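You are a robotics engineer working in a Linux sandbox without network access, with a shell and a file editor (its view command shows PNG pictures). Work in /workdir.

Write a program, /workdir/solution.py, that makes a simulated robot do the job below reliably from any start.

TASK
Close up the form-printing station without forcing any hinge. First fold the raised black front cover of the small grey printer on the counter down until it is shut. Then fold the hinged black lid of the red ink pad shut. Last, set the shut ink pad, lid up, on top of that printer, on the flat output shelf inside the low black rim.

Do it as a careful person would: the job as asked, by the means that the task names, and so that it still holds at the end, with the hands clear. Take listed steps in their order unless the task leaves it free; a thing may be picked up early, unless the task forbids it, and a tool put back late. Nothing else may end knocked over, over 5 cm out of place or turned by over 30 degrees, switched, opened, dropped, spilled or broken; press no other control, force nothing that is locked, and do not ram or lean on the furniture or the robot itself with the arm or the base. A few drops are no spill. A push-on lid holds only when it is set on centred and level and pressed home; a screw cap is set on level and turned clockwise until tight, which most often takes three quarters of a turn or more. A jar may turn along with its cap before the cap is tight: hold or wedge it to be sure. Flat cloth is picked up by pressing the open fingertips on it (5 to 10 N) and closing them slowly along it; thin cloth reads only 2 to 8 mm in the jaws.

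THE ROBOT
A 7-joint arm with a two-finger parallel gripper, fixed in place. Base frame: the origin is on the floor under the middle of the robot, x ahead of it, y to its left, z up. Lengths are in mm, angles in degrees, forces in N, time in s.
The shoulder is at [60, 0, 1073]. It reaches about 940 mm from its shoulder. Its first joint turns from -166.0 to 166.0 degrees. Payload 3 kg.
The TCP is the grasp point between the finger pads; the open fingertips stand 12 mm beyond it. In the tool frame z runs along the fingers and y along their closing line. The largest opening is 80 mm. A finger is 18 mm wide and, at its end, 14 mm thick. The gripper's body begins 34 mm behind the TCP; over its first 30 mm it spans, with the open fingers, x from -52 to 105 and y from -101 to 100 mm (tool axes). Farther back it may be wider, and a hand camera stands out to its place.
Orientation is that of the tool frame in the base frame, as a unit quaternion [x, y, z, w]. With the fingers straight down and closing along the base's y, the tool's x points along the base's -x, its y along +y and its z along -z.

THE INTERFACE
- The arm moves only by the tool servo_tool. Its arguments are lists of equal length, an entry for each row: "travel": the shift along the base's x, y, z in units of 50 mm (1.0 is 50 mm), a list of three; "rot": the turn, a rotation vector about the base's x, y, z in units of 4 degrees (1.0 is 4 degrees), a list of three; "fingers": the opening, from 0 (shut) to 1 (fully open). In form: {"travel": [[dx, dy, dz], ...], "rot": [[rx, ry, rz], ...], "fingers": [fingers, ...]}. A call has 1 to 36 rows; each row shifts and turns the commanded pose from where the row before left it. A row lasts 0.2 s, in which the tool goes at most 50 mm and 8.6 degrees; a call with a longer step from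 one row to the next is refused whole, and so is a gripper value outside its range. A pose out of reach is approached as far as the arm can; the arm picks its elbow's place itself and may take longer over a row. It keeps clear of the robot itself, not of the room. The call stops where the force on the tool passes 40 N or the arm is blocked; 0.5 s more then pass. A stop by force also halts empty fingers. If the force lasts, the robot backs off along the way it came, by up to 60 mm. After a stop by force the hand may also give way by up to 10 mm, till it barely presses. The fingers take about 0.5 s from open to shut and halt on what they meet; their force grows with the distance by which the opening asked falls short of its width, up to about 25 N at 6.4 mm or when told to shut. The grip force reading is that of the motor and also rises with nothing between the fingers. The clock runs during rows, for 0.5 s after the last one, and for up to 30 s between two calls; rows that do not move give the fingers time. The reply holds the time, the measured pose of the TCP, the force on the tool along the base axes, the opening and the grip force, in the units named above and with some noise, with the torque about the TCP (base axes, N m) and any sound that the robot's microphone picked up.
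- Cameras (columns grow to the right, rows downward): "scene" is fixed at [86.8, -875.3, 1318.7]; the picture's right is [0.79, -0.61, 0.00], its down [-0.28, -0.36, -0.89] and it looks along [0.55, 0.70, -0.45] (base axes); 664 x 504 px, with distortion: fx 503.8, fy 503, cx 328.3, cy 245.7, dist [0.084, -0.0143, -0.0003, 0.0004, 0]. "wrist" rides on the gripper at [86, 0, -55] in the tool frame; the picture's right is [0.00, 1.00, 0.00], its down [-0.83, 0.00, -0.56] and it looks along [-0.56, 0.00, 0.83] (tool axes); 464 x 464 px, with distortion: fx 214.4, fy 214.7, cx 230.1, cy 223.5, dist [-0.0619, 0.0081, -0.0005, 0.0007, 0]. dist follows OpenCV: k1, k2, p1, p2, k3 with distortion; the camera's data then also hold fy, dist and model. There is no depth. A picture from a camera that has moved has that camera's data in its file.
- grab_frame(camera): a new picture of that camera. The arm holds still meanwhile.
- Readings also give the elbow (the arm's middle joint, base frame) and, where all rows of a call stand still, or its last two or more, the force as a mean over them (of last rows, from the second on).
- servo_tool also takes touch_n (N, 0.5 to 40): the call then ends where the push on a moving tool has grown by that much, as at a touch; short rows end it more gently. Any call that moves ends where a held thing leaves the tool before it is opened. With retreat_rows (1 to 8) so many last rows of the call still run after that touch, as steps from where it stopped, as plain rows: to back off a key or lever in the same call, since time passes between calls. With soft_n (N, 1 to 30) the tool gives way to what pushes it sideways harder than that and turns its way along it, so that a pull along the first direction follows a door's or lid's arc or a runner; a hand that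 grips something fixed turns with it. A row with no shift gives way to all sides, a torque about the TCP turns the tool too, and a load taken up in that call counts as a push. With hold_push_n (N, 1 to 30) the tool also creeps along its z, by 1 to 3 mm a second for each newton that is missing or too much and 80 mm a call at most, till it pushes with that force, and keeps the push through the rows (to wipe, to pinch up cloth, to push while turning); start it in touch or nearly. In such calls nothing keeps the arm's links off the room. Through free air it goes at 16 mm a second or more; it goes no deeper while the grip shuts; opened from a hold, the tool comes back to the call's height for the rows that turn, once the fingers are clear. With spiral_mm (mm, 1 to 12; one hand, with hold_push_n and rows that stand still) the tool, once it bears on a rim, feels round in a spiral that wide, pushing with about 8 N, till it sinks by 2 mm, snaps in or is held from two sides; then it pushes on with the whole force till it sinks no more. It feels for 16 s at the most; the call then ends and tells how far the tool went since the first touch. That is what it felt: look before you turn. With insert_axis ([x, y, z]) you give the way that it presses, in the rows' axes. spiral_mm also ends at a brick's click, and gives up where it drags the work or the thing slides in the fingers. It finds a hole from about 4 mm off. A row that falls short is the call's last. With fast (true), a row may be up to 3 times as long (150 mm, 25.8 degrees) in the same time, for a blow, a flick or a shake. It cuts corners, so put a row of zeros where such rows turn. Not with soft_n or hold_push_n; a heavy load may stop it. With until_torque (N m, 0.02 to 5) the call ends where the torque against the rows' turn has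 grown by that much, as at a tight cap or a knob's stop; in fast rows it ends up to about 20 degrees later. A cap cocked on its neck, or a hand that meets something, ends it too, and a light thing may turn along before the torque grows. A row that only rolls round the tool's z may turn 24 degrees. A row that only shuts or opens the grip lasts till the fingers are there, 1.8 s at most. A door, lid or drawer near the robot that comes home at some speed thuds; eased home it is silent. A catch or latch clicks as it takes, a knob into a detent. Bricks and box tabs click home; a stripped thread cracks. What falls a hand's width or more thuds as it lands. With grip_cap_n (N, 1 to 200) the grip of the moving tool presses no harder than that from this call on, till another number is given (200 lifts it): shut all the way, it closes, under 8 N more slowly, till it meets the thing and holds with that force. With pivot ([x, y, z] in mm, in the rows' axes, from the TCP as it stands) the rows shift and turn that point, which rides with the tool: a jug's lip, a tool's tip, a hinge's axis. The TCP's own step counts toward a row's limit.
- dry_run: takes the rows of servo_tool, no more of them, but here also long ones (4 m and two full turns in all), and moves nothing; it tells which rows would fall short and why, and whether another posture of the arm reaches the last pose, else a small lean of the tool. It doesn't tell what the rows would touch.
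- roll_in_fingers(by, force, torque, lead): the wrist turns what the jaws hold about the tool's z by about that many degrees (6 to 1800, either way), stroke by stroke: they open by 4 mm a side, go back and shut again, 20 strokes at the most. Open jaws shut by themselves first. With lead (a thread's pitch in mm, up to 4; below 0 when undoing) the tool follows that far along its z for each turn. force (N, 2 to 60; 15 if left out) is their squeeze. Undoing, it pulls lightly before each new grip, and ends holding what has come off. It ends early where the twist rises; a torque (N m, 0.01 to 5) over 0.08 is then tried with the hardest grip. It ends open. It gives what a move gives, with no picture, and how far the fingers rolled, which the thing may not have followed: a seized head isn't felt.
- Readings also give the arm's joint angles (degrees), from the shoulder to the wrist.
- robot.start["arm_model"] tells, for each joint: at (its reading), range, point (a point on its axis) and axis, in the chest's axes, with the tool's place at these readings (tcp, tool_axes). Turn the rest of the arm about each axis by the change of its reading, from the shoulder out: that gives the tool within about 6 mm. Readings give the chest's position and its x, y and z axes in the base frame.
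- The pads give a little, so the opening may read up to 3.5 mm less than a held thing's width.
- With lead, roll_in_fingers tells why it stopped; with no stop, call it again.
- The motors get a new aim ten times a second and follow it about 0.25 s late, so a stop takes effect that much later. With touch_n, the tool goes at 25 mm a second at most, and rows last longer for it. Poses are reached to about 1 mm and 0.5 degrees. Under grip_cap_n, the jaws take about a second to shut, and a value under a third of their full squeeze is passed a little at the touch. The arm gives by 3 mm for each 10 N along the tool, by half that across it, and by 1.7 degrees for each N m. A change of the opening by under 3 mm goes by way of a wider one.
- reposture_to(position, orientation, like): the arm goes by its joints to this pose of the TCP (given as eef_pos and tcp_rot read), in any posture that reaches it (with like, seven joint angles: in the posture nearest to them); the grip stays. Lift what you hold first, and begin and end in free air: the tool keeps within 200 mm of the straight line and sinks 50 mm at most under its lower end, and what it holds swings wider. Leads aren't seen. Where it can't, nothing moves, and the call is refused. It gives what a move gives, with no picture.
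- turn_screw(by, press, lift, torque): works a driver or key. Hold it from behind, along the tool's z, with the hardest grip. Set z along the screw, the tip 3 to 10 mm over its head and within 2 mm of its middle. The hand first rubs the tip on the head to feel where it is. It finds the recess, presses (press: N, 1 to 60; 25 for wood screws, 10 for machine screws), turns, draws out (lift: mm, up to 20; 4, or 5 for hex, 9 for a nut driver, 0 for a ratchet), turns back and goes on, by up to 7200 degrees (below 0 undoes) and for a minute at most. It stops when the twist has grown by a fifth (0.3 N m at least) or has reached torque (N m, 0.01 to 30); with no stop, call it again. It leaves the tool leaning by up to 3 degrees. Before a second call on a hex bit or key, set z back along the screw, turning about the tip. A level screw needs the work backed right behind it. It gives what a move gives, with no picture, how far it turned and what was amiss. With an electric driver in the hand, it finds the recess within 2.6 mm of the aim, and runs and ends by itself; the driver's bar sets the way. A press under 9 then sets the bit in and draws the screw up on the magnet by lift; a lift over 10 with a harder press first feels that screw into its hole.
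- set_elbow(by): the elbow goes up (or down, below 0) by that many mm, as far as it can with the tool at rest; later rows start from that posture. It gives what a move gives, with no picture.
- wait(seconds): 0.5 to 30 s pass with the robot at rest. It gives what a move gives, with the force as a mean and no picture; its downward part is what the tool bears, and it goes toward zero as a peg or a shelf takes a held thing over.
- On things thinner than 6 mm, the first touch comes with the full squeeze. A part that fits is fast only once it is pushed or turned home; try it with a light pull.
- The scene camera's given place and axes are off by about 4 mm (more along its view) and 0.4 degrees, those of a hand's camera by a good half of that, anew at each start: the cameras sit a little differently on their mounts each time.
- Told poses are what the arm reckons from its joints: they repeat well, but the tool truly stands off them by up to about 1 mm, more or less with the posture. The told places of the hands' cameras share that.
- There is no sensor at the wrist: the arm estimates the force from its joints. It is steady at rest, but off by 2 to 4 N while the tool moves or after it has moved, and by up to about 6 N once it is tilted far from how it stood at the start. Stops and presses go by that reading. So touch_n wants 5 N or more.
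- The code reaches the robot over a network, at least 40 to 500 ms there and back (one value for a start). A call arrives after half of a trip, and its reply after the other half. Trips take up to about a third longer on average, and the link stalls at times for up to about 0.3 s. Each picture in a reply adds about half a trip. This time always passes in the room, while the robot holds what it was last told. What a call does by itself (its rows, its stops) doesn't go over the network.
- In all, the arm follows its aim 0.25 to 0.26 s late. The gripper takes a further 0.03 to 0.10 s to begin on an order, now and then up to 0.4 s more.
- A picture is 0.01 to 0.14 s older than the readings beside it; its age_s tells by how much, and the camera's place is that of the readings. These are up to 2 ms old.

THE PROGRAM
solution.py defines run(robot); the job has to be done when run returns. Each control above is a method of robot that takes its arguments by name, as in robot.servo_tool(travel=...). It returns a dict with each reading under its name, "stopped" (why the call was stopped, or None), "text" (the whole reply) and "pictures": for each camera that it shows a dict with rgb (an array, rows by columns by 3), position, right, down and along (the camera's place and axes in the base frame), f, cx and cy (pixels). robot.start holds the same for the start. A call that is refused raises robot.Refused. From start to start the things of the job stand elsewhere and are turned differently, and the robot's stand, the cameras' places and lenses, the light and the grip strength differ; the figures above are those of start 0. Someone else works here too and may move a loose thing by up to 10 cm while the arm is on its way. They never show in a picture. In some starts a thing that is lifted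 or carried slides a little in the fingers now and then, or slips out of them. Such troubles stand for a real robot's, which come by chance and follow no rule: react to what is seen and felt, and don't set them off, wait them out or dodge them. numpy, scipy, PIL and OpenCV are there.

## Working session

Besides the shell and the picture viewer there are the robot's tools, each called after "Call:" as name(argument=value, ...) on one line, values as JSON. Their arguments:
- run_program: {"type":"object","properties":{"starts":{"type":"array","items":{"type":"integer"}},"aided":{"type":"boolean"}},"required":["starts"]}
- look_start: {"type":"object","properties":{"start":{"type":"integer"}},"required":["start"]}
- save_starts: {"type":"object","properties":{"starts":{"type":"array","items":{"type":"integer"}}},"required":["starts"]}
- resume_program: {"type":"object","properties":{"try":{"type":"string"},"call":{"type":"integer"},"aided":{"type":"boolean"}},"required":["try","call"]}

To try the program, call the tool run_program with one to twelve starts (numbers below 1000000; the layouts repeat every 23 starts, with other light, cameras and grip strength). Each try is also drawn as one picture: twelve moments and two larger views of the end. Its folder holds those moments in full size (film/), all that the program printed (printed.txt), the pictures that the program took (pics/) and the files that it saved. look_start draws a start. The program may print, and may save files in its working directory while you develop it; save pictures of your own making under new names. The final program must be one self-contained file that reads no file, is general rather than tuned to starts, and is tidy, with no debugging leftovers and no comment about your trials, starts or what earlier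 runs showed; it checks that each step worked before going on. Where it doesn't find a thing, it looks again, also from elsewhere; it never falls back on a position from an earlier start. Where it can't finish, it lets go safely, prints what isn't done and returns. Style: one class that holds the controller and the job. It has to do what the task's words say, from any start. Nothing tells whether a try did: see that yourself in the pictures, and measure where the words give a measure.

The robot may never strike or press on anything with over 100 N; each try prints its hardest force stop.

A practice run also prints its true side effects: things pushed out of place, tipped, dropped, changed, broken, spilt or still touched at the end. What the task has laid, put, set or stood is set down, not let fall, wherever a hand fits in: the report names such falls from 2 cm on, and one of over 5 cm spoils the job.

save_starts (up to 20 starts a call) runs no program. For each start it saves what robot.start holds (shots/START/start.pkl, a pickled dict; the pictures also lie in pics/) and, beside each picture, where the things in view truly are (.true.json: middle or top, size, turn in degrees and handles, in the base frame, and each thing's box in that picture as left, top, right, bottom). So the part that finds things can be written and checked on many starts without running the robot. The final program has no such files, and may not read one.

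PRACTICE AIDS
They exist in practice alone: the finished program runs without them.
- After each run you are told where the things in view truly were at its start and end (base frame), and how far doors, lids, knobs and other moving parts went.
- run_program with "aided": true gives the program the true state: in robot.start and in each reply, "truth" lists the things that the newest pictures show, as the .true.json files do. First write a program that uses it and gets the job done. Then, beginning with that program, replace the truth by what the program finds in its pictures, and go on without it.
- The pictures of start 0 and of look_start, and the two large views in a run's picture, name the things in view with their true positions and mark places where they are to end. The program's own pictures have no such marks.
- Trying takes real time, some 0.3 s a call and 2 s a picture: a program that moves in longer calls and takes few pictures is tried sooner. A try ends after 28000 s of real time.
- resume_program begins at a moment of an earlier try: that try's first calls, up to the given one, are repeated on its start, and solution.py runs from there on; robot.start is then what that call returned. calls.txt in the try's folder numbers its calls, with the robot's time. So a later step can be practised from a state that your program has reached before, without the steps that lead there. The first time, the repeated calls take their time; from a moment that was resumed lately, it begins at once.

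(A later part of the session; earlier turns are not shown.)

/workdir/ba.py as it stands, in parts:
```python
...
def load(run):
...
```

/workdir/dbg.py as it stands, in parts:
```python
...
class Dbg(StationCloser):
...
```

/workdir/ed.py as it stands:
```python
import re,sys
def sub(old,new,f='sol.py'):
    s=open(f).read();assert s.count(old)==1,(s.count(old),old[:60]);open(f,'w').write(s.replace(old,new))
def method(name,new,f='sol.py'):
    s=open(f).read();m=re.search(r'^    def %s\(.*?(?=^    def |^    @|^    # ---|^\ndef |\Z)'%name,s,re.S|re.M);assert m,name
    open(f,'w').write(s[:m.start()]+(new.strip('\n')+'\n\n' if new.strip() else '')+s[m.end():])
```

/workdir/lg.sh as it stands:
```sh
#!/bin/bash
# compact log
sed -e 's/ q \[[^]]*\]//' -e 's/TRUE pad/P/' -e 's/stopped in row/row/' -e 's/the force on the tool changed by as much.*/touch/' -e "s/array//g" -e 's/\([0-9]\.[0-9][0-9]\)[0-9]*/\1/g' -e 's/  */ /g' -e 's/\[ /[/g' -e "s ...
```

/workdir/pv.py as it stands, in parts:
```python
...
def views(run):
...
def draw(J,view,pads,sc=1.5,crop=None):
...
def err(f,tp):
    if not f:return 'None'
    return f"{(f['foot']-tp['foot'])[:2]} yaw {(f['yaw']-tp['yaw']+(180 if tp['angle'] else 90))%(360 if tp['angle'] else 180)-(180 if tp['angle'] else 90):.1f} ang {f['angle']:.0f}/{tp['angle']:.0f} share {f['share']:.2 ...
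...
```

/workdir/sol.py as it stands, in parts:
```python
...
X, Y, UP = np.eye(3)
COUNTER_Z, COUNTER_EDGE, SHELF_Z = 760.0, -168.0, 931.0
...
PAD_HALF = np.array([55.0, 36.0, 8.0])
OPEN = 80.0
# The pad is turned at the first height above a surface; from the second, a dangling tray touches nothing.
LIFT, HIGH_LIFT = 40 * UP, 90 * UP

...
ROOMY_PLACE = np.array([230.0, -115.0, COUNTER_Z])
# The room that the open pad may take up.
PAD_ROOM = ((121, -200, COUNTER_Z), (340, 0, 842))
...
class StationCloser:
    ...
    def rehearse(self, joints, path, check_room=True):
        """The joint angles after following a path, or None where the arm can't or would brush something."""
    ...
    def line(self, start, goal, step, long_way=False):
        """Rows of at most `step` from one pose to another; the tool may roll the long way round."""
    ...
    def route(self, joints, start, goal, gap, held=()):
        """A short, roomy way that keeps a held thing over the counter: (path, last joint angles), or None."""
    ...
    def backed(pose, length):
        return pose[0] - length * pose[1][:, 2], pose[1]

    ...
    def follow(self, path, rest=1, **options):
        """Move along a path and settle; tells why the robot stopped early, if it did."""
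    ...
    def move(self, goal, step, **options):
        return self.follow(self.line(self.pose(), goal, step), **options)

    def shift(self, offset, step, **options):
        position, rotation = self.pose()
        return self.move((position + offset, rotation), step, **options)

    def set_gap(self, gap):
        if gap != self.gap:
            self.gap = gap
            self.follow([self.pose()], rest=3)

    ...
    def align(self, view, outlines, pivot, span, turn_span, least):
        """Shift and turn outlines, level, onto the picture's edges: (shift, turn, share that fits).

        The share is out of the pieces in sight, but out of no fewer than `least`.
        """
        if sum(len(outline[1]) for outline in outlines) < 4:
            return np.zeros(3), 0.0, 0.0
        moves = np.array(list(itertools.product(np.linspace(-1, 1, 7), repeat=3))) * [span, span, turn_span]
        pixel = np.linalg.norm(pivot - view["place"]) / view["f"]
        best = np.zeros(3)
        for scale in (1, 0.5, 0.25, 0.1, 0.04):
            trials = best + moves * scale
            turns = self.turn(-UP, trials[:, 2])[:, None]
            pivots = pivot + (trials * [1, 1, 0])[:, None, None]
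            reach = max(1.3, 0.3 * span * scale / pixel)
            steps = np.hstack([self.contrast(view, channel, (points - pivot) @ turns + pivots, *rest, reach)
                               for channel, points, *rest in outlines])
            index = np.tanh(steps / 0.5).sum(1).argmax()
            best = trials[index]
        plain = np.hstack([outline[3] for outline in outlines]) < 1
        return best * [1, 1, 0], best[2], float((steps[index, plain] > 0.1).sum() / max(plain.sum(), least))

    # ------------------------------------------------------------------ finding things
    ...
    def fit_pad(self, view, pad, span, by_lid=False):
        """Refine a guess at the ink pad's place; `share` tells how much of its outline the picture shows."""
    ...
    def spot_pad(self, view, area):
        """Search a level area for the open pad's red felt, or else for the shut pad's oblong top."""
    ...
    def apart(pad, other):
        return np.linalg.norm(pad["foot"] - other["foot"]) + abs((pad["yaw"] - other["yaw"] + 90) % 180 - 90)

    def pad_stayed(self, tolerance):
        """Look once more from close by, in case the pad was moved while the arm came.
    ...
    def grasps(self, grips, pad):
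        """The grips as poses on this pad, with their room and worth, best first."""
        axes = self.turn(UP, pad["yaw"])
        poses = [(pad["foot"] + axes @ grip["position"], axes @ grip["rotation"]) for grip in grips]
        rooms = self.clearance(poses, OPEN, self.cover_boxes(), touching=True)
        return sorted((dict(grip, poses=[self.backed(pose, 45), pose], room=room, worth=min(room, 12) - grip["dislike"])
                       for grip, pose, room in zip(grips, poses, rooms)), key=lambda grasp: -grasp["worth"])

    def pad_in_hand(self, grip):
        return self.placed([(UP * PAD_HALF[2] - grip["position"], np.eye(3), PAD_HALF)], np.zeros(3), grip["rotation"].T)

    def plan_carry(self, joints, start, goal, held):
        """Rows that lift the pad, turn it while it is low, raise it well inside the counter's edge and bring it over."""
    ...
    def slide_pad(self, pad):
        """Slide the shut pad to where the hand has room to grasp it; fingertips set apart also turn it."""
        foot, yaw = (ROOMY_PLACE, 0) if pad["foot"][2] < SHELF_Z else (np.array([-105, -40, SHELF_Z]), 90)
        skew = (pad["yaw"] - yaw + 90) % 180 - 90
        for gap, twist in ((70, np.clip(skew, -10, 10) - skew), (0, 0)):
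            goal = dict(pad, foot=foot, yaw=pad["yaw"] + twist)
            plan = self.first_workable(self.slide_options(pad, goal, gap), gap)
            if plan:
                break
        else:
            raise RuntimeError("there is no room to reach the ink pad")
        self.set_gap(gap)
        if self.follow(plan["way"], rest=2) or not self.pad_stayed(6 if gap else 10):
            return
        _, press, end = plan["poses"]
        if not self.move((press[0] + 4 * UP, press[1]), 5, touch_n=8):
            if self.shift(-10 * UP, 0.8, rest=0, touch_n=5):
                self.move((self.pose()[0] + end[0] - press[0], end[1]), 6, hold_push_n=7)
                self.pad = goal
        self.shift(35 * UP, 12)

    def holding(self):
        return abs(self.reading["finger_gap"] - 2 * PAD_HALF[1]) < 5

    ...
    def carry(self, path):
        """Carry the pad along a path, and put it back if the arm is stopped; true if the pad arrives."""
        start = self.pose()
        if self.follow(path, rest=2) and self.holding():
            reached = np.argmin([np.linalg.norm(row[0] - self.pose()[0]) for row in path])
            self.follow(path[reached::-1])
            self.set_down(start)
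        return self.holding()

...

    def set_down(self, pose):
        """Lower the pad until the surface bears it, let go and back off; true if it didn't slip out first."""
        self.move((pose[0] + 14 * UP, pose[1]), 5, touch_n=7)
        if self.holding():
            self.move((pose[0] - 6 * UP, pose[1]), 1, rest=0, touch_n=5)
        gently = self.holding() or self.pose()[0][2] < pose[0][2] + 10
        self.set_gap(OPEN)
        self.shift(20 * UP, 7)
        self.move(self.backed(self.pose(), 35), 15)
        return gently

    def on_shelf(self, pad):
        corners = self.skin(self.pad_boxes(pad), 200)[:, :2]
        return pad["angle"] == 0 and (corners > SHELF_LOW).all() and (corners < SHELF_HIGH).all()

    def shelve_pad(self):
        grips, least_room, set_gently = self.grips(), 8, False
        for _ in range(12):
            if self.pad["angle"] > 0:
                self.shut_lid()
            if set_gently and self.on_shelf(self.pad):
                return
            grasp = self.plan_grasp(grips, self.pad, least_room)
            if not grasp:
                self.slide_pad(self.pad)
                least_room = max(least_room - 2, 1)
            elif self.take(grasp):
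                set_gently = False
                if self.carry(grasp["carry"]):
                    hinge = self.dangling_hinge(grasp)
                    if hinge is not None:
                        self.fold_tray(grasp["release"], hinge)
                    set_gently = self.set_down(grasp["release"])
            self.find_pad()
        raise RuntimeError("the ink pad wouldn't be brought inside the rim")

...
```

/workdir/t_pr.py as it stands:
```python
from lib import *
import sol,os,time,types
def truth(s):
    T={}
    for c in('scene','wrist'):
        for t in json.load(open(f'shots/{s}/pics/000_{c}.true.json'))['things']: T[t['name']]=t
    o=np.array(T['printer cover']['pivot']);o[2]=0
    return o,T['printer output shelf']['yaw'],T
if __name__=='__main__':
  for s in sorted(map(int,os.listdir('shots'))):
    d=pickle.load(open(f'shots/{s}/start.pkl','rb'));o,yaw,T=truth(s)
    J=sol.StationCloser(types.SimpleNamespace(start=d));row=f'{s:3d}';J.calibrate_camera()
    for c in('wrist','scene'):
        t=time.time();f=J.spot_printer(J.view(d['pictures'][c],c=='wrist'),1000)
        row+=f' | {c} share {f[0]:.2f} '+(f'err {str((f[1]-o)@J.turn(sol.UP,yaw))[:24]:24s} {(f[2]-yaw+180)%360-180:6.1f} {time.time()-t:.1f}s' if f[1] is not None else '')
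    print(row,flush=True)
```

```bash
cd /workdir && export OMP_NUM_THREADS=1 OPENBLAS_NUM_THREADS=1 && python - <<'E'
from ed import *
method('plan_grasp','''
    def plan_grasp(self, grips, pad, least_room):
        """The best grasp from which the pad has a short way to the shelf, well inside the counter's edge."""
        best = None
        for grasp in [grasp for grasp in self.grasps(grips, pad) if grasp["room"] > least_room][:50]:
            if best and best["worth"] > grasp["worth"] - 0.5:
                break
            hover, pose = grasp["poses"]
            way = self.route(self.joints(), self.pose(), hover, OPEN)
            joints = way and self.rehearse(way[1], self.line(hover, pose, 25))
            carry = joints is not None and self.plan_carry(joints, pose, grasp["release"], self.pad_in_hand(grasp))
            if carry:
                overhang = sum(max(COUNTER_EDGE + 50 - row[0][1], 0) for row in carry)
                worth = grasp["worth"] - 0.008 * overhang - 0.08 * max(len(carry) - 50, 0)
                if not best or worth > best["worth"]:
                    best = dict(grasp, way=way[0], carry=carry, worth=worth)
        return best
''')
E
(python t_plan.py 0 1 2 3 4 5 6 7 8 9 10 11 > a.txt 2>&1 & python t_plan.py 12 13 14 15 16 17 18 19 20 21 22 > b.txt 2>&1; wait); cat a.txt b.txt | sed -E 's/True cov.*, [0-9]+\) //'
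```

```text
0 [216.4 -79.2] -46 slid0 grasp 12 rel y0 cam-1.0 tilt0.00 lowy -115 highy -95 maxz 1050 n 43 t0.9
1 [ 226. -109.] 10 grasp 15 rel y-48 cam0.9 tilt0.50 lowy -110 highy -110 maxz 1037 n 42 t0.3
2 [201. -87.] -67 slid0 slid70 grasp 5 rel y-48 cam0.8 tilt0.57 lowy -115 highy -100 maxz 1050 n 49 t0.6
3 [230.5 -90.5] 168 slid70 grasp 9 rel y-48 cam0.9 tilt0.34 lowy -125 highy -125 maxz 1036 n 43 t9.3
4 [ 202.9 -105.4] -66 slid0 slid70 grasp 12 rel y-25 cam1.0 tilt0.17 lowy -135 highy -135 maxz 1035 n 43 t4.8
5 [ 227.  -125.2] 174 grasp 16 rel y-25 cam0.9 tilt0.50 lowy -125 highy -110 maxz 1037 n 46 t0.4
6 [ 253. -122.] -93 slid70 grasp 20 rel y0 cam0.9 tilt0.42 lowy -115 highy -115 maxz 1036 n 44 t6.1
7 [229.1 -77.8] -56 slid0 grasp 8 rel y0 cam1.0 tilt0.17 lowy -135 highy -135 maxz 1035 n 54 t1.1
8 [232. -76.] 91 slid0 slid70 grasp 12 rel y-48 cam1.0 tilt0.17 lowy -135 highy -135 maxz 1035 n 43 t2.8
9 [223.4 -97.6] 116 slid0 slid70 grasp 9 rel y-48 cam0.9 tilt0.34 lowy -125 highy -125 maxz 1036 n 43 t14.0
10 [220. -88.] 106 slid0 slid70 grasp 14 rel y-25 cam-1.0 tilt-0.09 lowy -115 highy -100 maxz 1050 n 47 t0.8
11 [212.1 -94.8] 167 slid0 grasp 7 rel y-48 cam0.9 tilt0.34 lowy -125 highy -125 maxz 1036 n 43 t11.6
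12 [221. -94.] 1 slid0 grasp 19 rel y0 cam0.9 tilt0.42 lowy -115 highy -115 maxz 1036 n 45 t6.4
13 [ 202. -110.] -79 slid0 slid70 grasp 14 rel y-25 cam-1.0 tilt-0.09 lowy -115 highy -100 maxz 1050 n 47 t1.1
14 [222.7 -87. ] 155 slid0 grasp 14 rel y-48 cam0.9 tilt0.34 lowy -125 highy -130 maxz 1036 n 83 t6.2
15 [229.8 -57.3] 164 slid0 grasp 10 rel y0 cam0.9 tilt0.50 lowy -115 highy -130 maxz 1037 n 87 t10.1
16 [220.6 -90.5] -172 slid0 grasp 13 rel y0 cam0.8 tilt0.57 lowy -115 highy -100 maxz 1050 n 48 t0.7
17 [ 198. -126.] -1 grasp 30 rel y-48 cam0.9 tilt0.34 lowy -126 highy -125 maxz 1036 n 68 t4.6
18 [212.8 -91.2] 85 slid0 slid70 grasp 13 rel y0 cam0.8 tilt0.57 lowy -115 highy -100 maxz 1050 n 48 t0.7
19 [190.9 -91.9] -109 slid0 slid70 grasp 13 rel y0 cam0.8 tilt0.57 lowy -115 highy -100 maxz 1050 n 48 t0.5
20 [ 214.3 -116.7] 63 slid70 grasp 13 rel y0 cam0.8 tilt0.57 lowy -115 highy -100 maxz 1050 n 48 t0.3
21 [ 204. -128.] -180 grasp 23 rel y0 cam0.8 tilt0.57 lowy -128 highy -115 maxz 1050 n 96 t12.0
22 [ 214. -123.] 160 grasp 23 rel y0 cam-1.0 tilt0.00 lowy -123 highy -95 maxz 1050 n 45 t0.2
```

```bash
cd /workdir && cat sol.py dbg.py > solution.py && python -c "import solution" && rm -f log.txt && cat > sm.sh <<'E'
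#!/bin/bash
# short summary of runs
for r in "$@"; do for d in runs/${r}_*; do echo "== $d: $(tail -n1 $d/printed.txt | cut -c1-100)"; ./lg.sh $(basename $d) 400 | awk '/hold_push|^grasp|^dangling|stayed False|fold False|plan None|gap 7[0-3]/ || /STOP/ && !/touch/' | sed -E 's/ F \[[^]]*\]//; s/ cov.*0\.0 ?//; s/\{foot.*share/share/' | cut -c1-150; done; done
E
chmod +x sm.sh
```

```text
(no output)
```

Call:
run_program(starts=[6,27,2], aided=true)

```text
start 6: the program ran to its end; ended at 133 s after 47 calls; force stops 0; side effects: none; picture: runs/018_start6/film.png
truly, at the start (base frame, mm): printer cover middle [752.0, 270.0, 937.0], turned to 80.0 degrees (shut 0.0, open 135.0); ink pad lid middle [625.0, 19.0, 802.0], turned to 105.1 degrees (shut 0.0, open 178.0); ink pad middle [628.0, 71.0, 766.0], turned 177.0 degrees; printer output shelf top [750.0, 460.0, 931.0], turned -90.0 degrees; printer power switch middle [586.0, 235.0, 789.0], turned to -12.0 degrees (shut -12.0, open 12.0); paper guide middle [674.0, 242.0, 813.0], slid to 0.0 (shut 0.0, open 34.0); top sheet of the pile middle [877.0, 36.0, 1030.0], its own corners [[765.0, 171.0, 1005.0], [757.0, -90.0, 1056.0], [988.0, -98.0, 1058.0], [997.0, 166.0, 1027.0]], 100% lying open; wad of forms middle [869.0, 37.0, 1014.0], turned -90.0 degrees; fish skin crisp middle [625.0, -20.0, 798.0], turned -153.0 degrees; fish skin crisp middle [656.0, -4.0, 797.0], turned -155.0 degrees; fish skin crisp middle [643.0, -19.0, 790.0], turned -162.0 degrees; fish skin crisp middle [656.0, -35.0, 802.0], turned -172.0 degrees; wad of forms middle [886.0, 37.0, 999.0], turned -90.0 degrees; fish skin crisp middle [605.0, -31.0, 781.0], turned -141.0 degrees; fish skin crisp middle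 [628.0, -41.0, 789.0], turned -172.0 degrees; wad of forms middle [882.0, 39.0, 986.0], turned -90.0 degrees
truly, at the end (base frame, mm): printer cover middle [752.0, 298.0, 871.0], turned to -0.0 degrees (shut 0.0, open 135.0); ink pad lid middle [753.0, 454.0, 945.0], turned to -0.0 degrees (shut 0.0, open 178.0); ink pad middle [753.0, 454.0, 937.0], turned -179.0 degrees; printer output shelf top [750.0, 460.0, 931.0], turned -90.0 degrees; form printer middle [763.0, 361.0, 857.0], turned -90.0 degrees; paper guide middle [674.0, 243.0, 813.0], slid to 0.0 (shut 0.0, open 34.0); printer power switch middle [586.0, 235.0, 789.0], turned to -12.0 degrees (shut -12.0, open 12.0); print key middle [930.0, 480.0, 932.0], slid to -0.0 (shut 0.0, open 2.0); form printer plug middle [994.0, 565.0, 1060.0], turned -90.0 degrees; copy key middle [310.0, 720.0, 986.0], slid to -0.0 (shut 0.0, open 2.0); form printer cord middle [969.0, 562.0, 859.0]
truly, parts that move: printer cover turns from 0 (shut) to 135 (open) degrees: 80 at the start, -0 to 80 on the way, -0 at the end; ink pad lid turns from 0 (shut) to 178 (open) degrees: 105.1 at the start, -0 to 105.1 on the way, -0 at the end; printer power switch turns from -12 (shut) to 12 (open) degrees: -12 at the start, -12 to -12 on the way, -12 at the end; paper guide slides from 0 (shut) to 34 (open) mm: 0 at the start, 0 to 0 on the way, 0 at the end; print key slides from 0 (shut) to 2 (open) mm: -0 at the start, -0 to -0 on the way, -0 at the end; copy key slides from 0 (shut) to 2 (open) mm: -0 at the start, -0 to -0 on the way, -0 at the end
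Done: the cover and the ink pad are shut, and the pad lies on the output shelf.

start 27: the program ran to its end; ended at 160 s after 58 calls; force stops 0; side effects: none; picture: runs/018_start27/film.png
truly, at the start (base frame, mm): printer cover middle [482.0, 652.0, 937.0], turned to 80.0 degrees (shut 0.0, open 135.0); ink pad lid middle [560.0, 453.0, 802.0], turned to 105.1 degrees (shut 0.0, open 178.0); ink pad middle [512.0, 471.0, 766.0], turned -111.0 degrees; printer output shelf top [346.0, 785.0, 931.0], turned -45.0 degrees
truly, at the end (base frame, mm): printer cover middle [462.0, 672.0, 871.0], turned to -0.0 degrees (shut 0.0, open 135.0); ink pad lid middle [319.0, 748.0, 945.0], turned to -0.0 degrees (shut 0.0, open 178.0); ink pad middle [319.0, 748.0, 937.0], turned -135.0 degrees; printer output shelf top [346.0, 785.0, 931.0], turned -45.0 degrees; form printer middle [426.0, 724.0, 857.0], turned -45.0 degrees; print key middle [460.0, 926.0, 932.0], slid to -0.0 (shut 0.0, open 2.0); paper guide middle [447.0, 577.0, 813.0], slid to 0.0 (shut 0.0, open 34.0); form printer plug middle [445.0, 1032.0, 1060.0], turned -45.0 degrees; printer power switch middle [390.0, 510.0, 789.0], turned to -12.0 degrees (shut -12.0, open 12.0); wad of forms middle [730.0, 570.0, 1014.0], turned -45.0 degrees; top sheet of the pile middle [736.0, 575.0, 1030.0], its own corners [[561.0, 591.0, 1005.0], [740.0, 401.0, 1056.0], [910.0, 559.0, 1058.0], [729.0, 752.0, 1027.0]], 100% lying open; wad of forms middle [742.0, 582.0, 999.0], turned -45.0 degrees; wad of forms middle [737.0, 581.0, 986.0], turned -45.0 degrees; wad of forms middle [726.0, 579.0, 944.0], turned -45.0 degrees; wad of forms middle [730.0, 578.0, 970.0], turned -45.0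 degrees; wad of forms middle [726.0, 579.0, 922.0], turned -45.0 degrees
truly, parts that move: printer cover turns from 0 (shut) to 135 (open) degrees: 80 at the start, -0 to 80 on the way, -0 at the end; ink pad lid turns from 0 (shut) to 178 (open) degrees: 105.1 at the start, -0 to 105.1 on the way, -0 at the end; paper guide slides from 0 (shut) to 34 (open) mm: 0 at the start, 0 to 0 on the way, 0 at the end; printer power switch turns from -12 (shut) to 12 (open) degrees: -12 at the start, -12 to -12 on the way, -12 at the end; print key slides from 0 (shut) to 2 (open) mm: -0 at the start, -0 to -0 on the way, -0 at the end; copier lid turns from 0 (shut) to 80 (open) degrees: -0 at the start, -0 to -0 on the way, -0 at the end
Done: the cover and the ink pad are shut, and the pad lies on the output shelf.

start 2: the program ran to its end; ended at 192 s after 61 calls; force stops 0; side effects: none; picture: runs/018_start2/film.png
truly, at the start (base frame, mm): printer cover middle [320.0, -802.0, 937.0], turned to 80.0 degrees (shut 0.0, open 135.0); ink pad lid middle [125.0, -733.0, 802.0], turned to 105.1 degrees (shut 0.0, open 178.0); ink pad middle [173.0, -713.0, 766.0], turned 113.0 degrees; printer output shelf top [510.0, -800.0, 931.0], turned -180.0 degrees; copy key middle [770.0, -360.0, 986.0], slid to -0.0 (shut 0.0, open 2.0)
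truly, at the end (base frame, mm): printer cover middle [348.0, -802.0, 871.0], turned to -0.0 degrees (shut 0.0, open 135.0); ink pad lid middle [500.0, -751.0, 945.0], turned to -0.0 degrees (shut 0.0, open 178.0); ink pad middle [500.0, -751.0, 937.0], turned 90.0 degrees; printer output shelf top [510.0, -800.0, 931.0], turned 180.0 degrees; form printer middle [411.0, -813.0, 857.0], turned 180.0 degrees; paper guide middle [293.0, -724.0, 813.0], slid to 0.0 (shut 0.0, open 34.0); printer power switch middle [285.0, -636.0, 789.0], turned to -12.0 degrees (shut -12.0, open 12.0); print key middle [530.0, -980.0, 932.0], slid to -0.0 (shut 0.0, open 2.0); form printer plug middle [615.0, -1044.0, 1060.0], turned 180.0 degrees; copy key middle [770.0, -360.0, 986.0], slid to -0.0 (shut 0.0, open 2.0); form printer cord middle [612.0, -1019.0, 859.0]
truly, parts that move: printer cover turns from 0 (shut) to 135 (open) degrees: 80 at the start, -0 to 80 on the way, -0 at the end; ink pad lid turns from 0 (shut) to 178 (open) degrees: 105.1 at the start, -0 to 105.1 on the way, -0 at the end; copy key slides from 0 (shut) to 2 (open) mm: -0 at the start, -0 to -0 on the way, -0 at the end; paper guide slides from 0 (shut) to 34 (open) mm: 0 at the start, 0 to 0 on the way, 0 at the end; printer power switch turns from -12 (shut) to 12 (open) degrees: -12 at the start, -12 to -12 on the way, -12 at the end; print key slides from 0 (shut) to 2 (open) mm: -0 at the start, -0 to -0 on the way, -0 at the end; copier lid turns from 0 (shut) to 80 (open) degrees: -0 at the start, -0 to -0 on the way, -0 at the end
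Done: the cover and the ink pad are shut, and the pad lies on the output shelf.
```

```bash
cd /workdir && ./sm.sh 018
```

```text
== runs/018_start2: Done: the cover and the ink pad are shut, and the pad lies on the output shelf.
grasp None best room -9.8 0.0 s
plan None 0.0 s
 t99.3 n8 {hold_push_n: 7} at [229. -115.3 790.9] gap 0.0 P [227.4 -109.8 766. ] yaw -68 tilt 0 lid -0.0
grasp None best room -4.5 0.0 s
 t106.7 n1 at [165.7 -161.5 916.5] gap 70.0 P [228.4 -110.8 766. ] yaw -67 tilt 0 lid -0.0
 t109.5 n8 at [227.6 -109.2 812.2] gap 70.0 P [228.4 -110.8 766. ] yaw -67 tilt 0 lid -0.0
stayed False share: 0.43} P [228.4 -110.8 766. ] yaw -67 tilt 0 lid -0.0
 t113.1 n8 at [165.5 -160.9 916.2] gap 70.0 P [228.4 -110.8 766. ] yaw -67 tilt 0 lid -0.0
grasp None best room -5.1 0.0 s
 t117.1 n8 at [228.2 -110. 813.6] gap 70.0 P [228.4 -110.8 766. ] yaw -67 tilt 0 lid -0.0
 t119.8 n5 {touch_n: 8} at [228.2 -110.1 791.6] gap 70.0 P [228.4 -110.8 766. ] yaw -67 tilt 0 lid -0.0
 t122.5 n13 {touch_n: 5} at [228.3 -109.8 787.9] gap 70.0 P [228.4 -110.8 766. ] yaw -67 tilt 0 lid -0.0STOP row 9: touch
 t127.6 n20 {hold_push_n: 7} at [229.3 -114.7 787.8] gap 70.0 P [231.4 -114.8 766. ] yaw -26 tilt 0 lid -0.0
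 t129.3 n3 at [230.3 -116.3 819.5] gap 70.0 P [231.4 -114.8 766. ] yaw -26 tilt 0 lid -0.0
 t131.8 n6 at [221.8 -191.8 907.9] gap 70.0 P [231.4 -114.8 766. ] yaw -26 tilt 0 lid -0.0
grasp (([0. , 0. , 15.7]), ([0.6, 0. , -0.8]), ([0.8, 0. , 0.6]), ([-127. , -48. , 946.7]), ([0. , 0.8, 0.6]), 2.9) best room 2.9 0.5 s
 t154.8 n1 at [229.4 -114.8 775.3] gap 71.7 P [230.4 -115.8 766. ] yaw -26 tilt 0 lid -0.0
 t175.6 n88 at [-126.6 -47.3 1035.9] gap 71.5 P [-126.7 -47.7 1021. ] yaw -90 tilt 1 lid 0.4
dangling None P [-126.7 -47.7 1021. ] yaw -90 tilt 1 lid 0.4
 t180.5 n16 {touch_n: 7} at [-126.4 -46.8 961.1] gap 71.5 P [-125.7 -46.6 946. ] yaw -90 tilt 1 lid 0.4
 t183.8 n21 {touch_n: 5} at [-126.2 -48.3 953.1] gap 71.5 P [-125.7 -48.6 938. ] yaw -90 tilt 1 lid 0.4STOP row 12: touch
== runs/018_start27: Done: the cover and the ink pad are shut, and the pad lies on the output shelf.
grasp None best room 0.9 0.0 s
plan None 0.0 s
 t87.9 n6 {hold_push_n: 7} at [228.9 -115.9 789.4] gap 0.0 P [226.6 -112.9 766. ] yaw -66 tilt 0 lid -0.0
grasp None best room 3.2 0.0 s
stayed False share: 0.41} P [226.6 -114.3 766. ] yaw -66 tilt 0 lid -0.0
grasp None best room 3.0 0.0 s
 t112.2 n19 {hold_push_n: 7} at [229.7 -113.9 787.9] gap 69.8 P [228.7 -113.6 766. ] yaw -21 tilt 0 lid -0.0
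grasp (([0. , 0. , 13.7]), ([0.1, -0. , -1. ]), ([-1. , 0. , -0.1]), ([-127. , -48. , 944.7]), ([-0. , -1. , -0.1]), 7.2) best room 18.8 5.6 s
 t134.5 n1 at [232.4 -113.9 774.1] gap 71.7 P [229.4 -112.9 766. ] yaw -21 tilt 0 lid -0.0
 t144.6 n43 at [-126.8 -49.1 1034. ] gap 71.7 P [-126.9 -45.9 1020. ] yaw -89 tilt 1 lid 0.3
dangling None P [-126.9 -45.9 1020. ] yaw -89 tilt 1 lid 0.3
 t148.8 n16 {touch_n: 7} at [-127.8 -47.8 959.4] gap 71.7 P [-128.3 -44.5 946. ] yaw -90 tilt 1 lid 0.3
 t152.1 n21 {touch_n: 5} at [-128.1 -47.8 950.2] gap 71.7 P [-128.3 -44.5 937. ] yaw -90 tilt 0 lid 0.0STOP row 14: touch
== runs/018_start6: Done: the cover and the ink pad are shut, and the pad lies on the output shelf.
grasp None best room -3.9 0.0 s
 t86.4 n26 {hold_push_n: 7} at [228.7 -114.6 787.8] gap 69.6 P [228. -110.8 766. ] yaw -152 tilt 0 lid -0.0
grasp (([0. , 0. , 15.2]), ([0.3, 0. , -0.9]), ([0.9, 0. , 0.3]), ([-127. , 0. , 946.2]), ([0. , 0.9, 0.3]), 15.0) best room 19.7 5.9 s
 t108.5 n1 at [228.1 -110.9 774.8] gap 71.8 P [229. -110.8 766. ] yaw -152 tilt 0 lid -0.0
 t118.7 n42 at [-127.4 0.1 1035.9] gap 71.8 P [-125.6 3.4 1014. ] yaw -90 tilt 20 lid 12.6
dangling None P [-125.6 3.4 1014. ] yaw -90 tilt 20 lid 12.6
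 t123.0 n16 {touch_n: 7} at [-127.5 0.3 966.2] gap 71.8 P [-126.6 1.4 951. ] yaw -90 tilt 15 lid 1.0STOP row 17: touch
 t125.4 n27 {touch_n: 5} at [-127.2 0.4 963.4] gap 71.8 P [-126.6 1.4 949. ] yaw -89 tilt 12 lid 0.3STOP row 9: touch
```

```bash
cd /workdir && cat pv.py | head -30; python - <<'E'
import pickle,numpy as np
from PIL import Image
L=lambda r:pickle.load(open(f'runs/{r}/views.pkl','rb'))
ims=[v['picture']['rgb'] for v in L('018_start6') if v['tag']=='dangle']
for r in ('018_start2','018_start27'):
    ims+=[v['picture']['rgb'] for v in L(r) if v['tag']=='stay' and v['fit']['share']<0.5][:1]
Image.fromarray(np.hstack(ims)).save('v/held.png')
E
```

```text
from lib import *
import sol,types,sys,glob,itertools,time,os
from sol import UP
np.set_printoptions(legacy='1.25')
def views(run):
    s=run.split('start')[1];f=f'runs/{run}/start.pkl'
    d=pickle.load(open(f if os.path.exists(f) else f'shots/{s}/start.pkl','rb'))
    J=sol.StationCloser(types.SimpleNamespace(start=d));J.calibrate_camera();seen=[]
    for k,v in enumerate(pickle.load(open(f'runs/{run}/views.pkl','rb'))):
        J.reading=v['reading'];J.origin,J.axes=np.zeros(3),np.eye(3);J.set_frame(v['origin'],np.degrees(np.arctan2(v['axes'][1,0],v['axes'][0,0])))
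        T=v['truth'];p=T.get('ink pad');tp=None;J.cover_angle=T.get('printer cover',{}).get('now',80)
        if p:
            f=J.axes.T@(np.array(p['centre'])-J.origin);f[2]-=6
            tp=dict(foot=f,yaw=p['yaw']-np.degrees(np.arctan2(J.axes[1,0],J.axes[0,0])),angle=max(0,round(T['ink pad lid']['now'],1)))
        key=np.r_[J.pose()[0],J.pose()[1].ravel()*100,tp['foot'] if tp else [0]*3,tp['angle'] if tp else 0]
        if any(abs(key-q).max()<4 for q in seen):continue
        seen.append(key)
        yield k,J,J.view(v['picture']),tp,v
def draw(J,view,pads,sc=1.5,crop=None):
    im=cv2.resize(view['rgb'],None,fx=sc,fy=sc,interpolation=cv2.INTER_CUBIC);im=(255*(im/255.)**.7).astype(np.uint8)
    for pad,col in pads:
        if not pad: continue
        B=J.pad_boxes(pad);O=[J.edges(view,B,(),True)[0].reshape(-1,3)]
        for u,w in (J.project(view,np.concatenate(O))+.5)*sc-.5: cv2.circle(im,(int(round(u)),int(round(w))),1,col,-1)
    if crop:
        u,w=(J.project(view,pads[0][0]['foot']+20*UP)*sc).astype(int).clip(0,int(464*sc));im=np.pad(im,((crop,crop),(crop,crop),(0,0)))[w:w+2*crop,u:u+2*crop].copy()
    return im
def err(f,tp):
    if not f:return 'None'
    return f"{(f['foot']-tp['foot'])[:2]} yaw {(f['yaw']-tp['yaw']+(180 if tp['angle'] else 90))%(360 if tp['angle'] else 180)-(180 if tp['angle'] else 90):.1f} ang {f['angle']:.0f}/{tp['angle']:.0f} share {f['share']:.2f}"
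```

View /workdir/v/held.png

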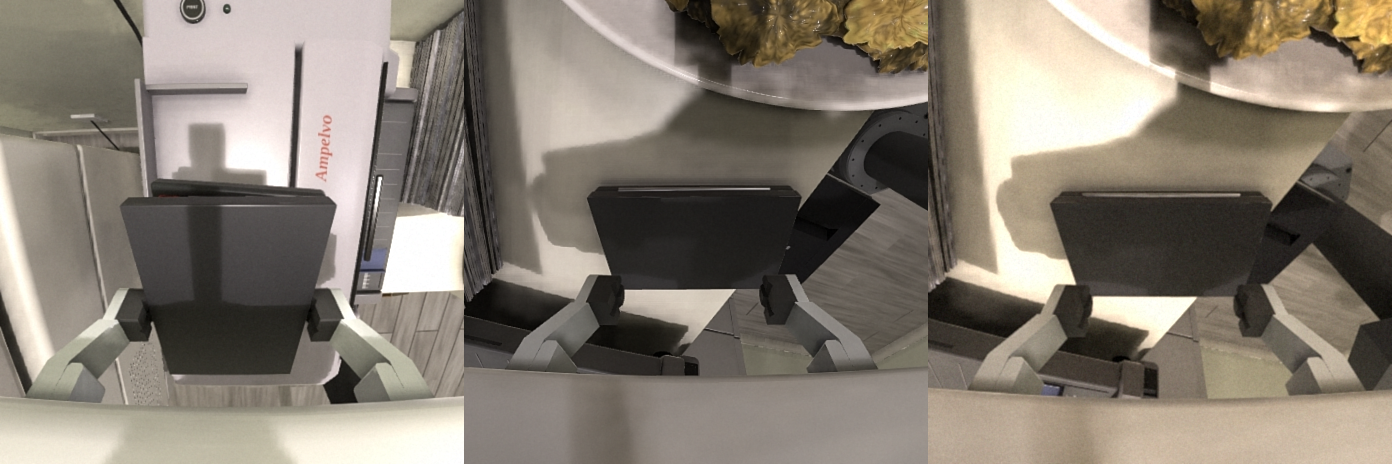

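```bash
cd /workdir && cat > t20.py <<'E'
from pv import *
from PIL import Image
ims=[]
for r in ('018_start2','018_start27'):
  for k,J,view,tp,v in views(r):
    if v['tag']=='stay' and v['fit']['share']<0.5:
        f=J.fit_pad(view,v['pad'],8,True);print(err(f,tp),err(dict(v['pad']),tp))
        ims.append(draw(J,view,[(f,(255,0,0)),(tp,(0,255,0))],2.5,330)[130:500]);break
Image.fromarray(np.hstack(ims)).save('v/held.png')
E
python t20.py
```

```text
[2.7 0.8] yaw -0.0 ang 0/0 share 0.44 [-0.8  1.2] yaw -0.4 ang 0/0 share 1.00
[3.8 1.4] yaw 0.2 ang 0/0 share 0.41 [0.9 0.6] yaw 0.3 ang 0/0 share 1.00
```

View /workdir/v/held.png

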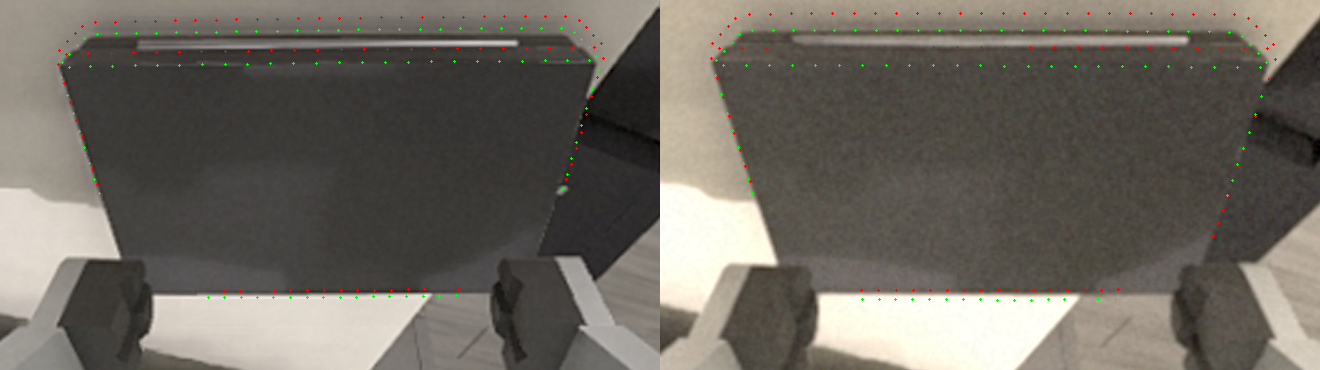

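```bash
cd /workdir && export OMP_NUM_THREADS=1 OPENBLAS_NUM_THREADS=1 && python - <<'E'
from ed import *
sub('''        best = np.zeros(3)
        for scale in (1, 0.5, 0.25, 0.1, 0.04):''','''        plain = np.hstack([outline[3] for outline in outlines]) < 1
        best = np.zeros(3)
        for scale in (1, 0.5, 0.25, 0.1, 0.04):''')
sub('''            index = np.tanh(steps / 0.5).sum(1).argmax()
            best = trials[index]
        plain = np.hstack([outline[3] for outline in outlines]) < 1
''','''            index = (np.tanh(steps / 0.5) @ np.where(plain, 1, WI)).argmax()
            best = trials[index]
''')
sub("OPEN = 80.0\n","OPEN = 80.0\nWI=1\n")
E
cat > t21.py <<'E'
from pv import *
R={}
for r in sorted(glob.glob('runs/01[0258]_*')):
  r=r[5:]
  for k,J,view,tp,v in views(r):
    if v['tag'] in('stay','spot') and tp and v['pad'] is not None or v['tag']=='spot' and tp:
      if v['tag']=='stay' and J.apart(v['pad'],tp)>6:continue
      if v['tag']=='spot' and tp['angle']>0:continue
      for w in (1,0.3,0):
        sol.WI=w
        f=J.fit_pad(view,v['pad'],8,True) if v['tag']=='stay' else J.spot_pad(view,v.get('around') if np.shape(v.get('around'))==(2,3) else (sol.FREE_COUNTER if tp['foot'][2]<800 else sol.PRINTER_TOP))
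        if f: R.setdefault((v['tag'],tp['angle']>0,w),[]).append((f['share'],np.linalg.norm((f['foot']-tp['foot'])[:2]),abs((f['yaw']-tp['yaw']+90)%180-90)))
for k in sorted(R):
    a=np.array(R[k]);print(k,len(a),'share',np.sort(a[:,0])[:5].round(2),a[:,0].mean().round(2),'err',np.sort(a[:,1])[-4:].round(1),a[:,1].mean().round(2),'yaw',np.sort(a[:,2])[-3:].round(1))
E
python t21.py
```

```text
('spot', False, 0) 58 share [0.4 0.4 0.5 0.5 0.5] 0.92 err [233.7 309.6 345.2 466.7] 32.37 yaw [77.8 77.8 77.9]
('spot', False, 0.3) 58 share [0.4 0.4 0.5 0.5 0.5] 0.92 err [233.7 309.6 345.1 466.8] 32.18 yaw [13.4 77.4 77.9]
('spot', False, 1) 58 share [0.3 0.4 0.4 0.5 0.5] 0.91 err [233.7 309.8 348.1 466.7] 32.47 yaw [76.9 77.9 77.9]
('stay', False, 0) 37 share [0.6 0.6 0.7 0.7 0.7] 0.84 err [2.4 2.5 2.6 2.6] 1.37 yaw [0.7 0.9 1. ]
('stay', False, 0.3) 37 share [0.6 0.6 0.6 0.6 0.6] 0.84 err [2.6 2.7 2.9 4.6] 1.41 yaw [0.7 0.9 1.2]
('stay', False, 1) 37 share [0.4 0.4 0.6 0.6 0.6] 0.81 err [3.1 3.5 4.  4.8] 1.54 yaw [0.7 0.9 1.3]
('stay', True, 0) 43 share [0.6 0.6 0.7 0.7 0.7] 0.84 err [2.7 2.9 4.8 5.5] 1.24 yaw [1.2 1.3 1.5]
('stay', True, 0.3) 43 share [0.6 0.6 0.7 0.7 0.7] 0.84 err [2.7 2.7 4.7 5.5] 1.23 yaw [1.3 1.4 1.5]
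('stay', True, 1) 43 share [0.5 0.6 0.6 0.6 0.6] 0.82 err [2.7 2.7 6.  6.6] 1.29 yaw [1.4 1.5 3.2]
```

```bash
cd /workdir && export OMP_NUM_THREADS=1 OPENBLAS_NUM_THREADS=1 && python - <<'E'
from ed import *
sub("WI=1\n","")
sub("(np.tanh(steps / 0.5) @ np.where(plain, 1, WI)).argmax()","np.tanh(steps[:, plain] / 0.5).sum(1).argmax()")
sub("for gap, twist in ((70, np.clip(skew, -10, 10) - skew), (0, 0)):","for gap, twist in ((70, TWIST_SLIP * (np.clip(skew, -12, 12) - skew)), (0, 0)):")
sub("# The room that the open pad may take up.","# How much farther than the pad the fingertips turn when they twist it on a surface.\nTWIST_SLIP = 1.3\n# The room that the open pad may take up.")
sub('''        self.set_gap(gap)
        if self.follow(plan["way"], rest=2) or not self.pad_stayed(6 if gap else 10):
            return
''','''        self.set_gap(gap)
        if self.follow(plan["way"], rest=2) or not self.pad_stayed(6 if gap else 10):
            return False
''')
sub('''                self.pad = goal
        self.shift(35 * UP, 12)
''','''                self.pad = goal
        self.shift(35 * UP, 12)
        return True
''')
sub('''                self.slide_pad(self.pad)
                least_room = max(least_room - 2, 1)
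''','''                least_room = max(least_room - 2 * self.slide_pad(self.pad), 1)
''')
method('set_down','''
    def set_down(self, pose):
        """Lower the pad till it is borne, let go and back off; true if it didn't slip out on the way down.

        A light grip on the last stretch lets a pad that has tipped in the fingers settle flat.
        """
        self.move((pose[0] + 14 * UP, pose[1]), 5, touch_n=7)
        if self.holding():
            self.move((pose[0] - 6 * UP, pose[1]), 1, rest=0, touch_n=5, grip_cap_n=8)
        gently = self.holding() or self.pose()[0][2] < pose[0][2] + 10
        self.set_gap(OPEN)
        self.shift(20 * UP, 7, grip_cap_n=200)
        self.move(self.backed(self.pose(), 35), 15)
        return gently
''')
E
cat > hook.py <<'E'
# test hook: the first grip takes the lid only
_take=Dbg.take
def _high(s,g):
    s.n=getattr(s,'n',0)+1
    return _take(s,dict(g,position=g['position']+UP*7.5) if s.n==1 else g)
Dbg.take=_high
_pc=Dbg.carry
def _carry(s,path):
    return _pc(s,[(p+UP*0,R) for p,R in path])
Dbg.carry=_carry
E
cat sol.py dbg.py hook.py > solution.py
```

```text
(no output)
```

Call:
run_program(starts=[1,22,17], aided=true)

```text
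start 1: the program ran to its end; ended at 114 s after 37 calls; force stops 0; side effects: none; picture: runs/019_start1/film.png
truly, at the start (base frame, mm): printer cover middle [802.0, 320.0, 937.0], turned to 80.0 degrees (shut 0.0, open 135.0); ink pad lid middle [742.0, 157.0, 802.0], turned to 105.1 degrees (shut 0.0, open 178.0); ink pad middle [691.0, 148.0, 766.0], turned -80.0 degrees; printer output shelf top [800.0, 510.0, 931.0], turned -90.0 degrees; copy key middle [360.0, 770.0, 986.0], slid to -0.0 (shut 0.0, open 2.0)
truly, at the end (base frame, mm): printer cover middle [802.0, 348.0, 871.0], turned to -0.0 degrees (shut 0.0, open 135.0); ink pad lid middle [756.0, 503.0, 945.0], turned to 0.0 degrees (shut 0.0, open 178.0); ink pad middle [756.0, 503.0, 937.0], turned 0.0 degrees; printer output shelf top [800.0, 510.0, 931.0], turned -90.0 degrees; form printer middle [813.0, 411.0, 857.0], turned -90.0 degrees; paper guide middle [724.0, 293.0, 813.0], slid to 0.0 (shut 0.0, open 34.0); printer power switch middle [636.0, 285.0, 789.0], turned to -12.0 degrees (shut -12.0, open 12.0); print key middle [980.0, 530.0, 932.0], slid to -0.0 (shut 0.0, open 2.0); form printer plug middle [1044.0, 615.0, 1060.0], turned -90.0 degrees; copy key middle [360.0, 770.0, 986.0], slid to -0.0 (shut 0.0, open 2.0); form printer cord middle [1019.0, 612.0, 859.0]
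truly, parts that move: printer cover turns from 0 (shut) to 135 (open) degrees: 80 at the start, -0 to 80 on the way, -0 at the end; ink pad lid turns from 0 (shut) to 178 (open) degrees: 105.1 at the start, -0 to 105.1 on the way, 0 at the end; copy key slides from 0 (shut) to 2 (open) mm: -0 at the start, -0 to -0 on the way, -0 at the end; paper guide slides from 0 (shut) to 34 (open) mm: 0 at the start, 0 to 0 on the way, 0 at the end; print key slides from 0 (shut) to 2 (open) mm: -0 at the start, -0 to -0 on the way, -0 at the end; printer power switch turns from -12 (shut) to 12 (open) degrees: -12 at the start, -12 to -12 on the way, -12 at the end; copier lid turns from 0 (shut) to 80 (open) degrees: -0 at the start, -0 to -0 on the way, -0 at the end
Done: the cover and the ink pad are shut, and the pad lies on the output shelf.

start 22: the program ran to its end; ended at 201 s after 72 calls; force stops 0; side effects: none; picture: runs/019_start22/film.png
truly, at the start (base frame, mm): printer cover middle [752.0, 170.0, 937.0], turned to 80.0 degrees (shut 0.0, open 135.0); ink pad lid middle [578.0, 27.0, 802.0], turned to 105.1 degrees (shut 0.0, open 178.0); ink pad middle [627.0, 10.0, 766.0], turned 70.0 degrees; printer output shelf top [750.0, 360.0, 931.0], turned -90.0 degrees; paper guide middle [674.0, 142.0, 813.0], slid to 0.0 (shut 0.0, open 34.0); form printer middle [763.0, 261.0, 857.0], turned -90.0 degrees
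truly, at the end (base frame, mm): printer cover middle [752.0, 198.0, 871.0], turned to -0.0 degrees (shut 0.0, open 135.0); ink pad lid middle [728.0, 352.0, 945.0], turned to 0.5 degrees (shut 0.0, open 178.0); ink pad middle [728.0, 352.0, 937.0], turned 0.0 degrees; printer output shelf top [750.0, 360.0, 931.0], turned -90.0 degrees; form printer middle [763.0, 261.0, 857.0], turned -90.0 degrees; paper guide middle [674.0, 143.0, 813.0], slid to 0.0 (shut 0.0, open 34.0); printer power switch middle [586.0, 135.0, 789.0], turned to -12.0 degrees (shut -12.0, open 12.0); print key middle [930.0, 380.0, 932.0], slid to -0.0 (shut 0.0, open 2.0); form printer plug middle [994.0, 465.0, 1060.0], turned -90.0 degrees; copier lid middle [584.0, 780.0, 1005.0], turned to -0.0 degrees (shut 0.0, open 80.0); form printer cord middle [969.0, 462.0, 859.0]
truly, parts that move: printer cover turns from 0 (shut) to 135 (open) degrees: 80 at the start, -0 to 80 on the way, -0 at the end; ink pad lid turns from 0 (shut) to 178 (open) degrees: 105.1 at the start, -0 to 105.2 on the way, 0.5 at the end; paper guide slides from 0 (shut) to 34 (open) mm: 0 at the start, 0 to 0 on the way, 0 at the end; print key slides from 0 (shut) to 2 (open) mm: -0 at the start, -0 to -0 on the way, -0 at the end; printer power switch turns from -12 (shut) to 12 (open) degrees: -12 at the start, -12 to -12 on the way, -12 at the end; copier lid turns from 0 (shut) to 80 (open) degrees: -0 at the start, -0 to -0 on the way, -0 at the end; copy key slides from 0 (shut) to 2 (open) mm: -0 at the start, -0 to -0 on the way, -0 at the end
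Done: the cover and the ink pad are shut, and the pad lies on the output shelf.

start 17: the program ran to its end; ended at 173 s after 52 calls; force stops 0; side effects: ink pad tipped; picture: runs/019_start17/film.png
truly, at the start (base frame, mm): printer cover middle [320.0, -752.0, 937.0], turned to 80.0 degrees (shut 0.0, open 135.0); ink pad lid middle [175.0, -676.0, 802.0], turned to 105.1 degrees (shut 0.0, open 178.0); ink pad middle [176.0, -624.0, 766.0], turned 179.0 degrees; printer output shelf top [510.0, -750.0, 931.0], turned 180.0 degrees; copy key middle [770.0, -310.0, 986.0], slid to -0.0 (shut 0.0, open 2.0)
truly, at the end (base frame, mm): printer cover middle [348.0, -752.0, 871.0], turned to -0.0 degrees (shut 0.0, open 135.0); ink pad lid middle [537.0, -749.0, 961.0], turned to 89.5 degrees (shut 0.0, open 178.0); ink pad middle [480.0, -749.0, 958.0], turned 90.0 degrees; printer output shelf top [510.0, -750.0, 931.0], turned 180.0 degrees; printer power switch middle [285.0, -586.0, 789.0], turned to -12.0 degrees (shut -12.0, open 12.0); paper guide middle [292.0, -674.0, 813.0], slid to 0.0 (shut 0.0, open 34.0); fish skin crisp middle [30.0, -625.0, 798.0], turned 116.0 degrees; fish skin crisp middle [45.0, -656.0, 797.0], turned 115.0 degrees; fish skin crisp middle [31.0, -643.0, 790.0], turned 108.0 degrees; fish skin crisp middle [19.0, -605.0, 781.0], turned 129.0 degrees; fish skin crisp middle [15.0, -656.0, 802.0], turned 98.0 degrees; fish skin crisp middle [9.0, -628.0, 789.0], turned 98.0 degrees; fish skin crisp middle [-9.0, -605.0, 793.0], turned 72.0 degrees; fish skin crisp middle [34.0, -677.0, 792.0], turned 121.0 degrees; fish skin crisp middle [11.0, -607.0, 774.0], turned 101.0 degrees; fish skin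 crisp middle [-4.0, -639.0, 797.0], turned 122.0 degrees
truly, parts that move: printer cover turns from 0 (shut) to 135 (open) degrees: 80 at the start, -0 to 80 on the way, -0 at the end; ink pad lid turns from 0 (shut) to 178 (open) degrees: 105.1 at the start, -0 to 105.1 on the way, 89.5 at the end; copy key slides from 0 (shut) to 2 (open) mm: -0 at the start, -0 to -0 on the way, -0 at the end; paper guide slides from 0 (shut) to 34 (open) mm: 0 at the start, 0 to 0 on the way, 0 at the end; printer power switch turns from -12 (shut) to 12 (open) degrees: -12 at the start, -12 to -12 on the way, -12 at the end; print key slides from 0 (shut) to 2 (open) mm: -0 at the start, -0 to -0 on the way, -0 at the end; copier lid turns from 0 (shut) to 80 (open) degrees: -0 at the start, -0 to -0 on the way, -0 at the end
Stopped: the ink pad isn't to be seen. Not done: set the ink pad on the shelf.
```

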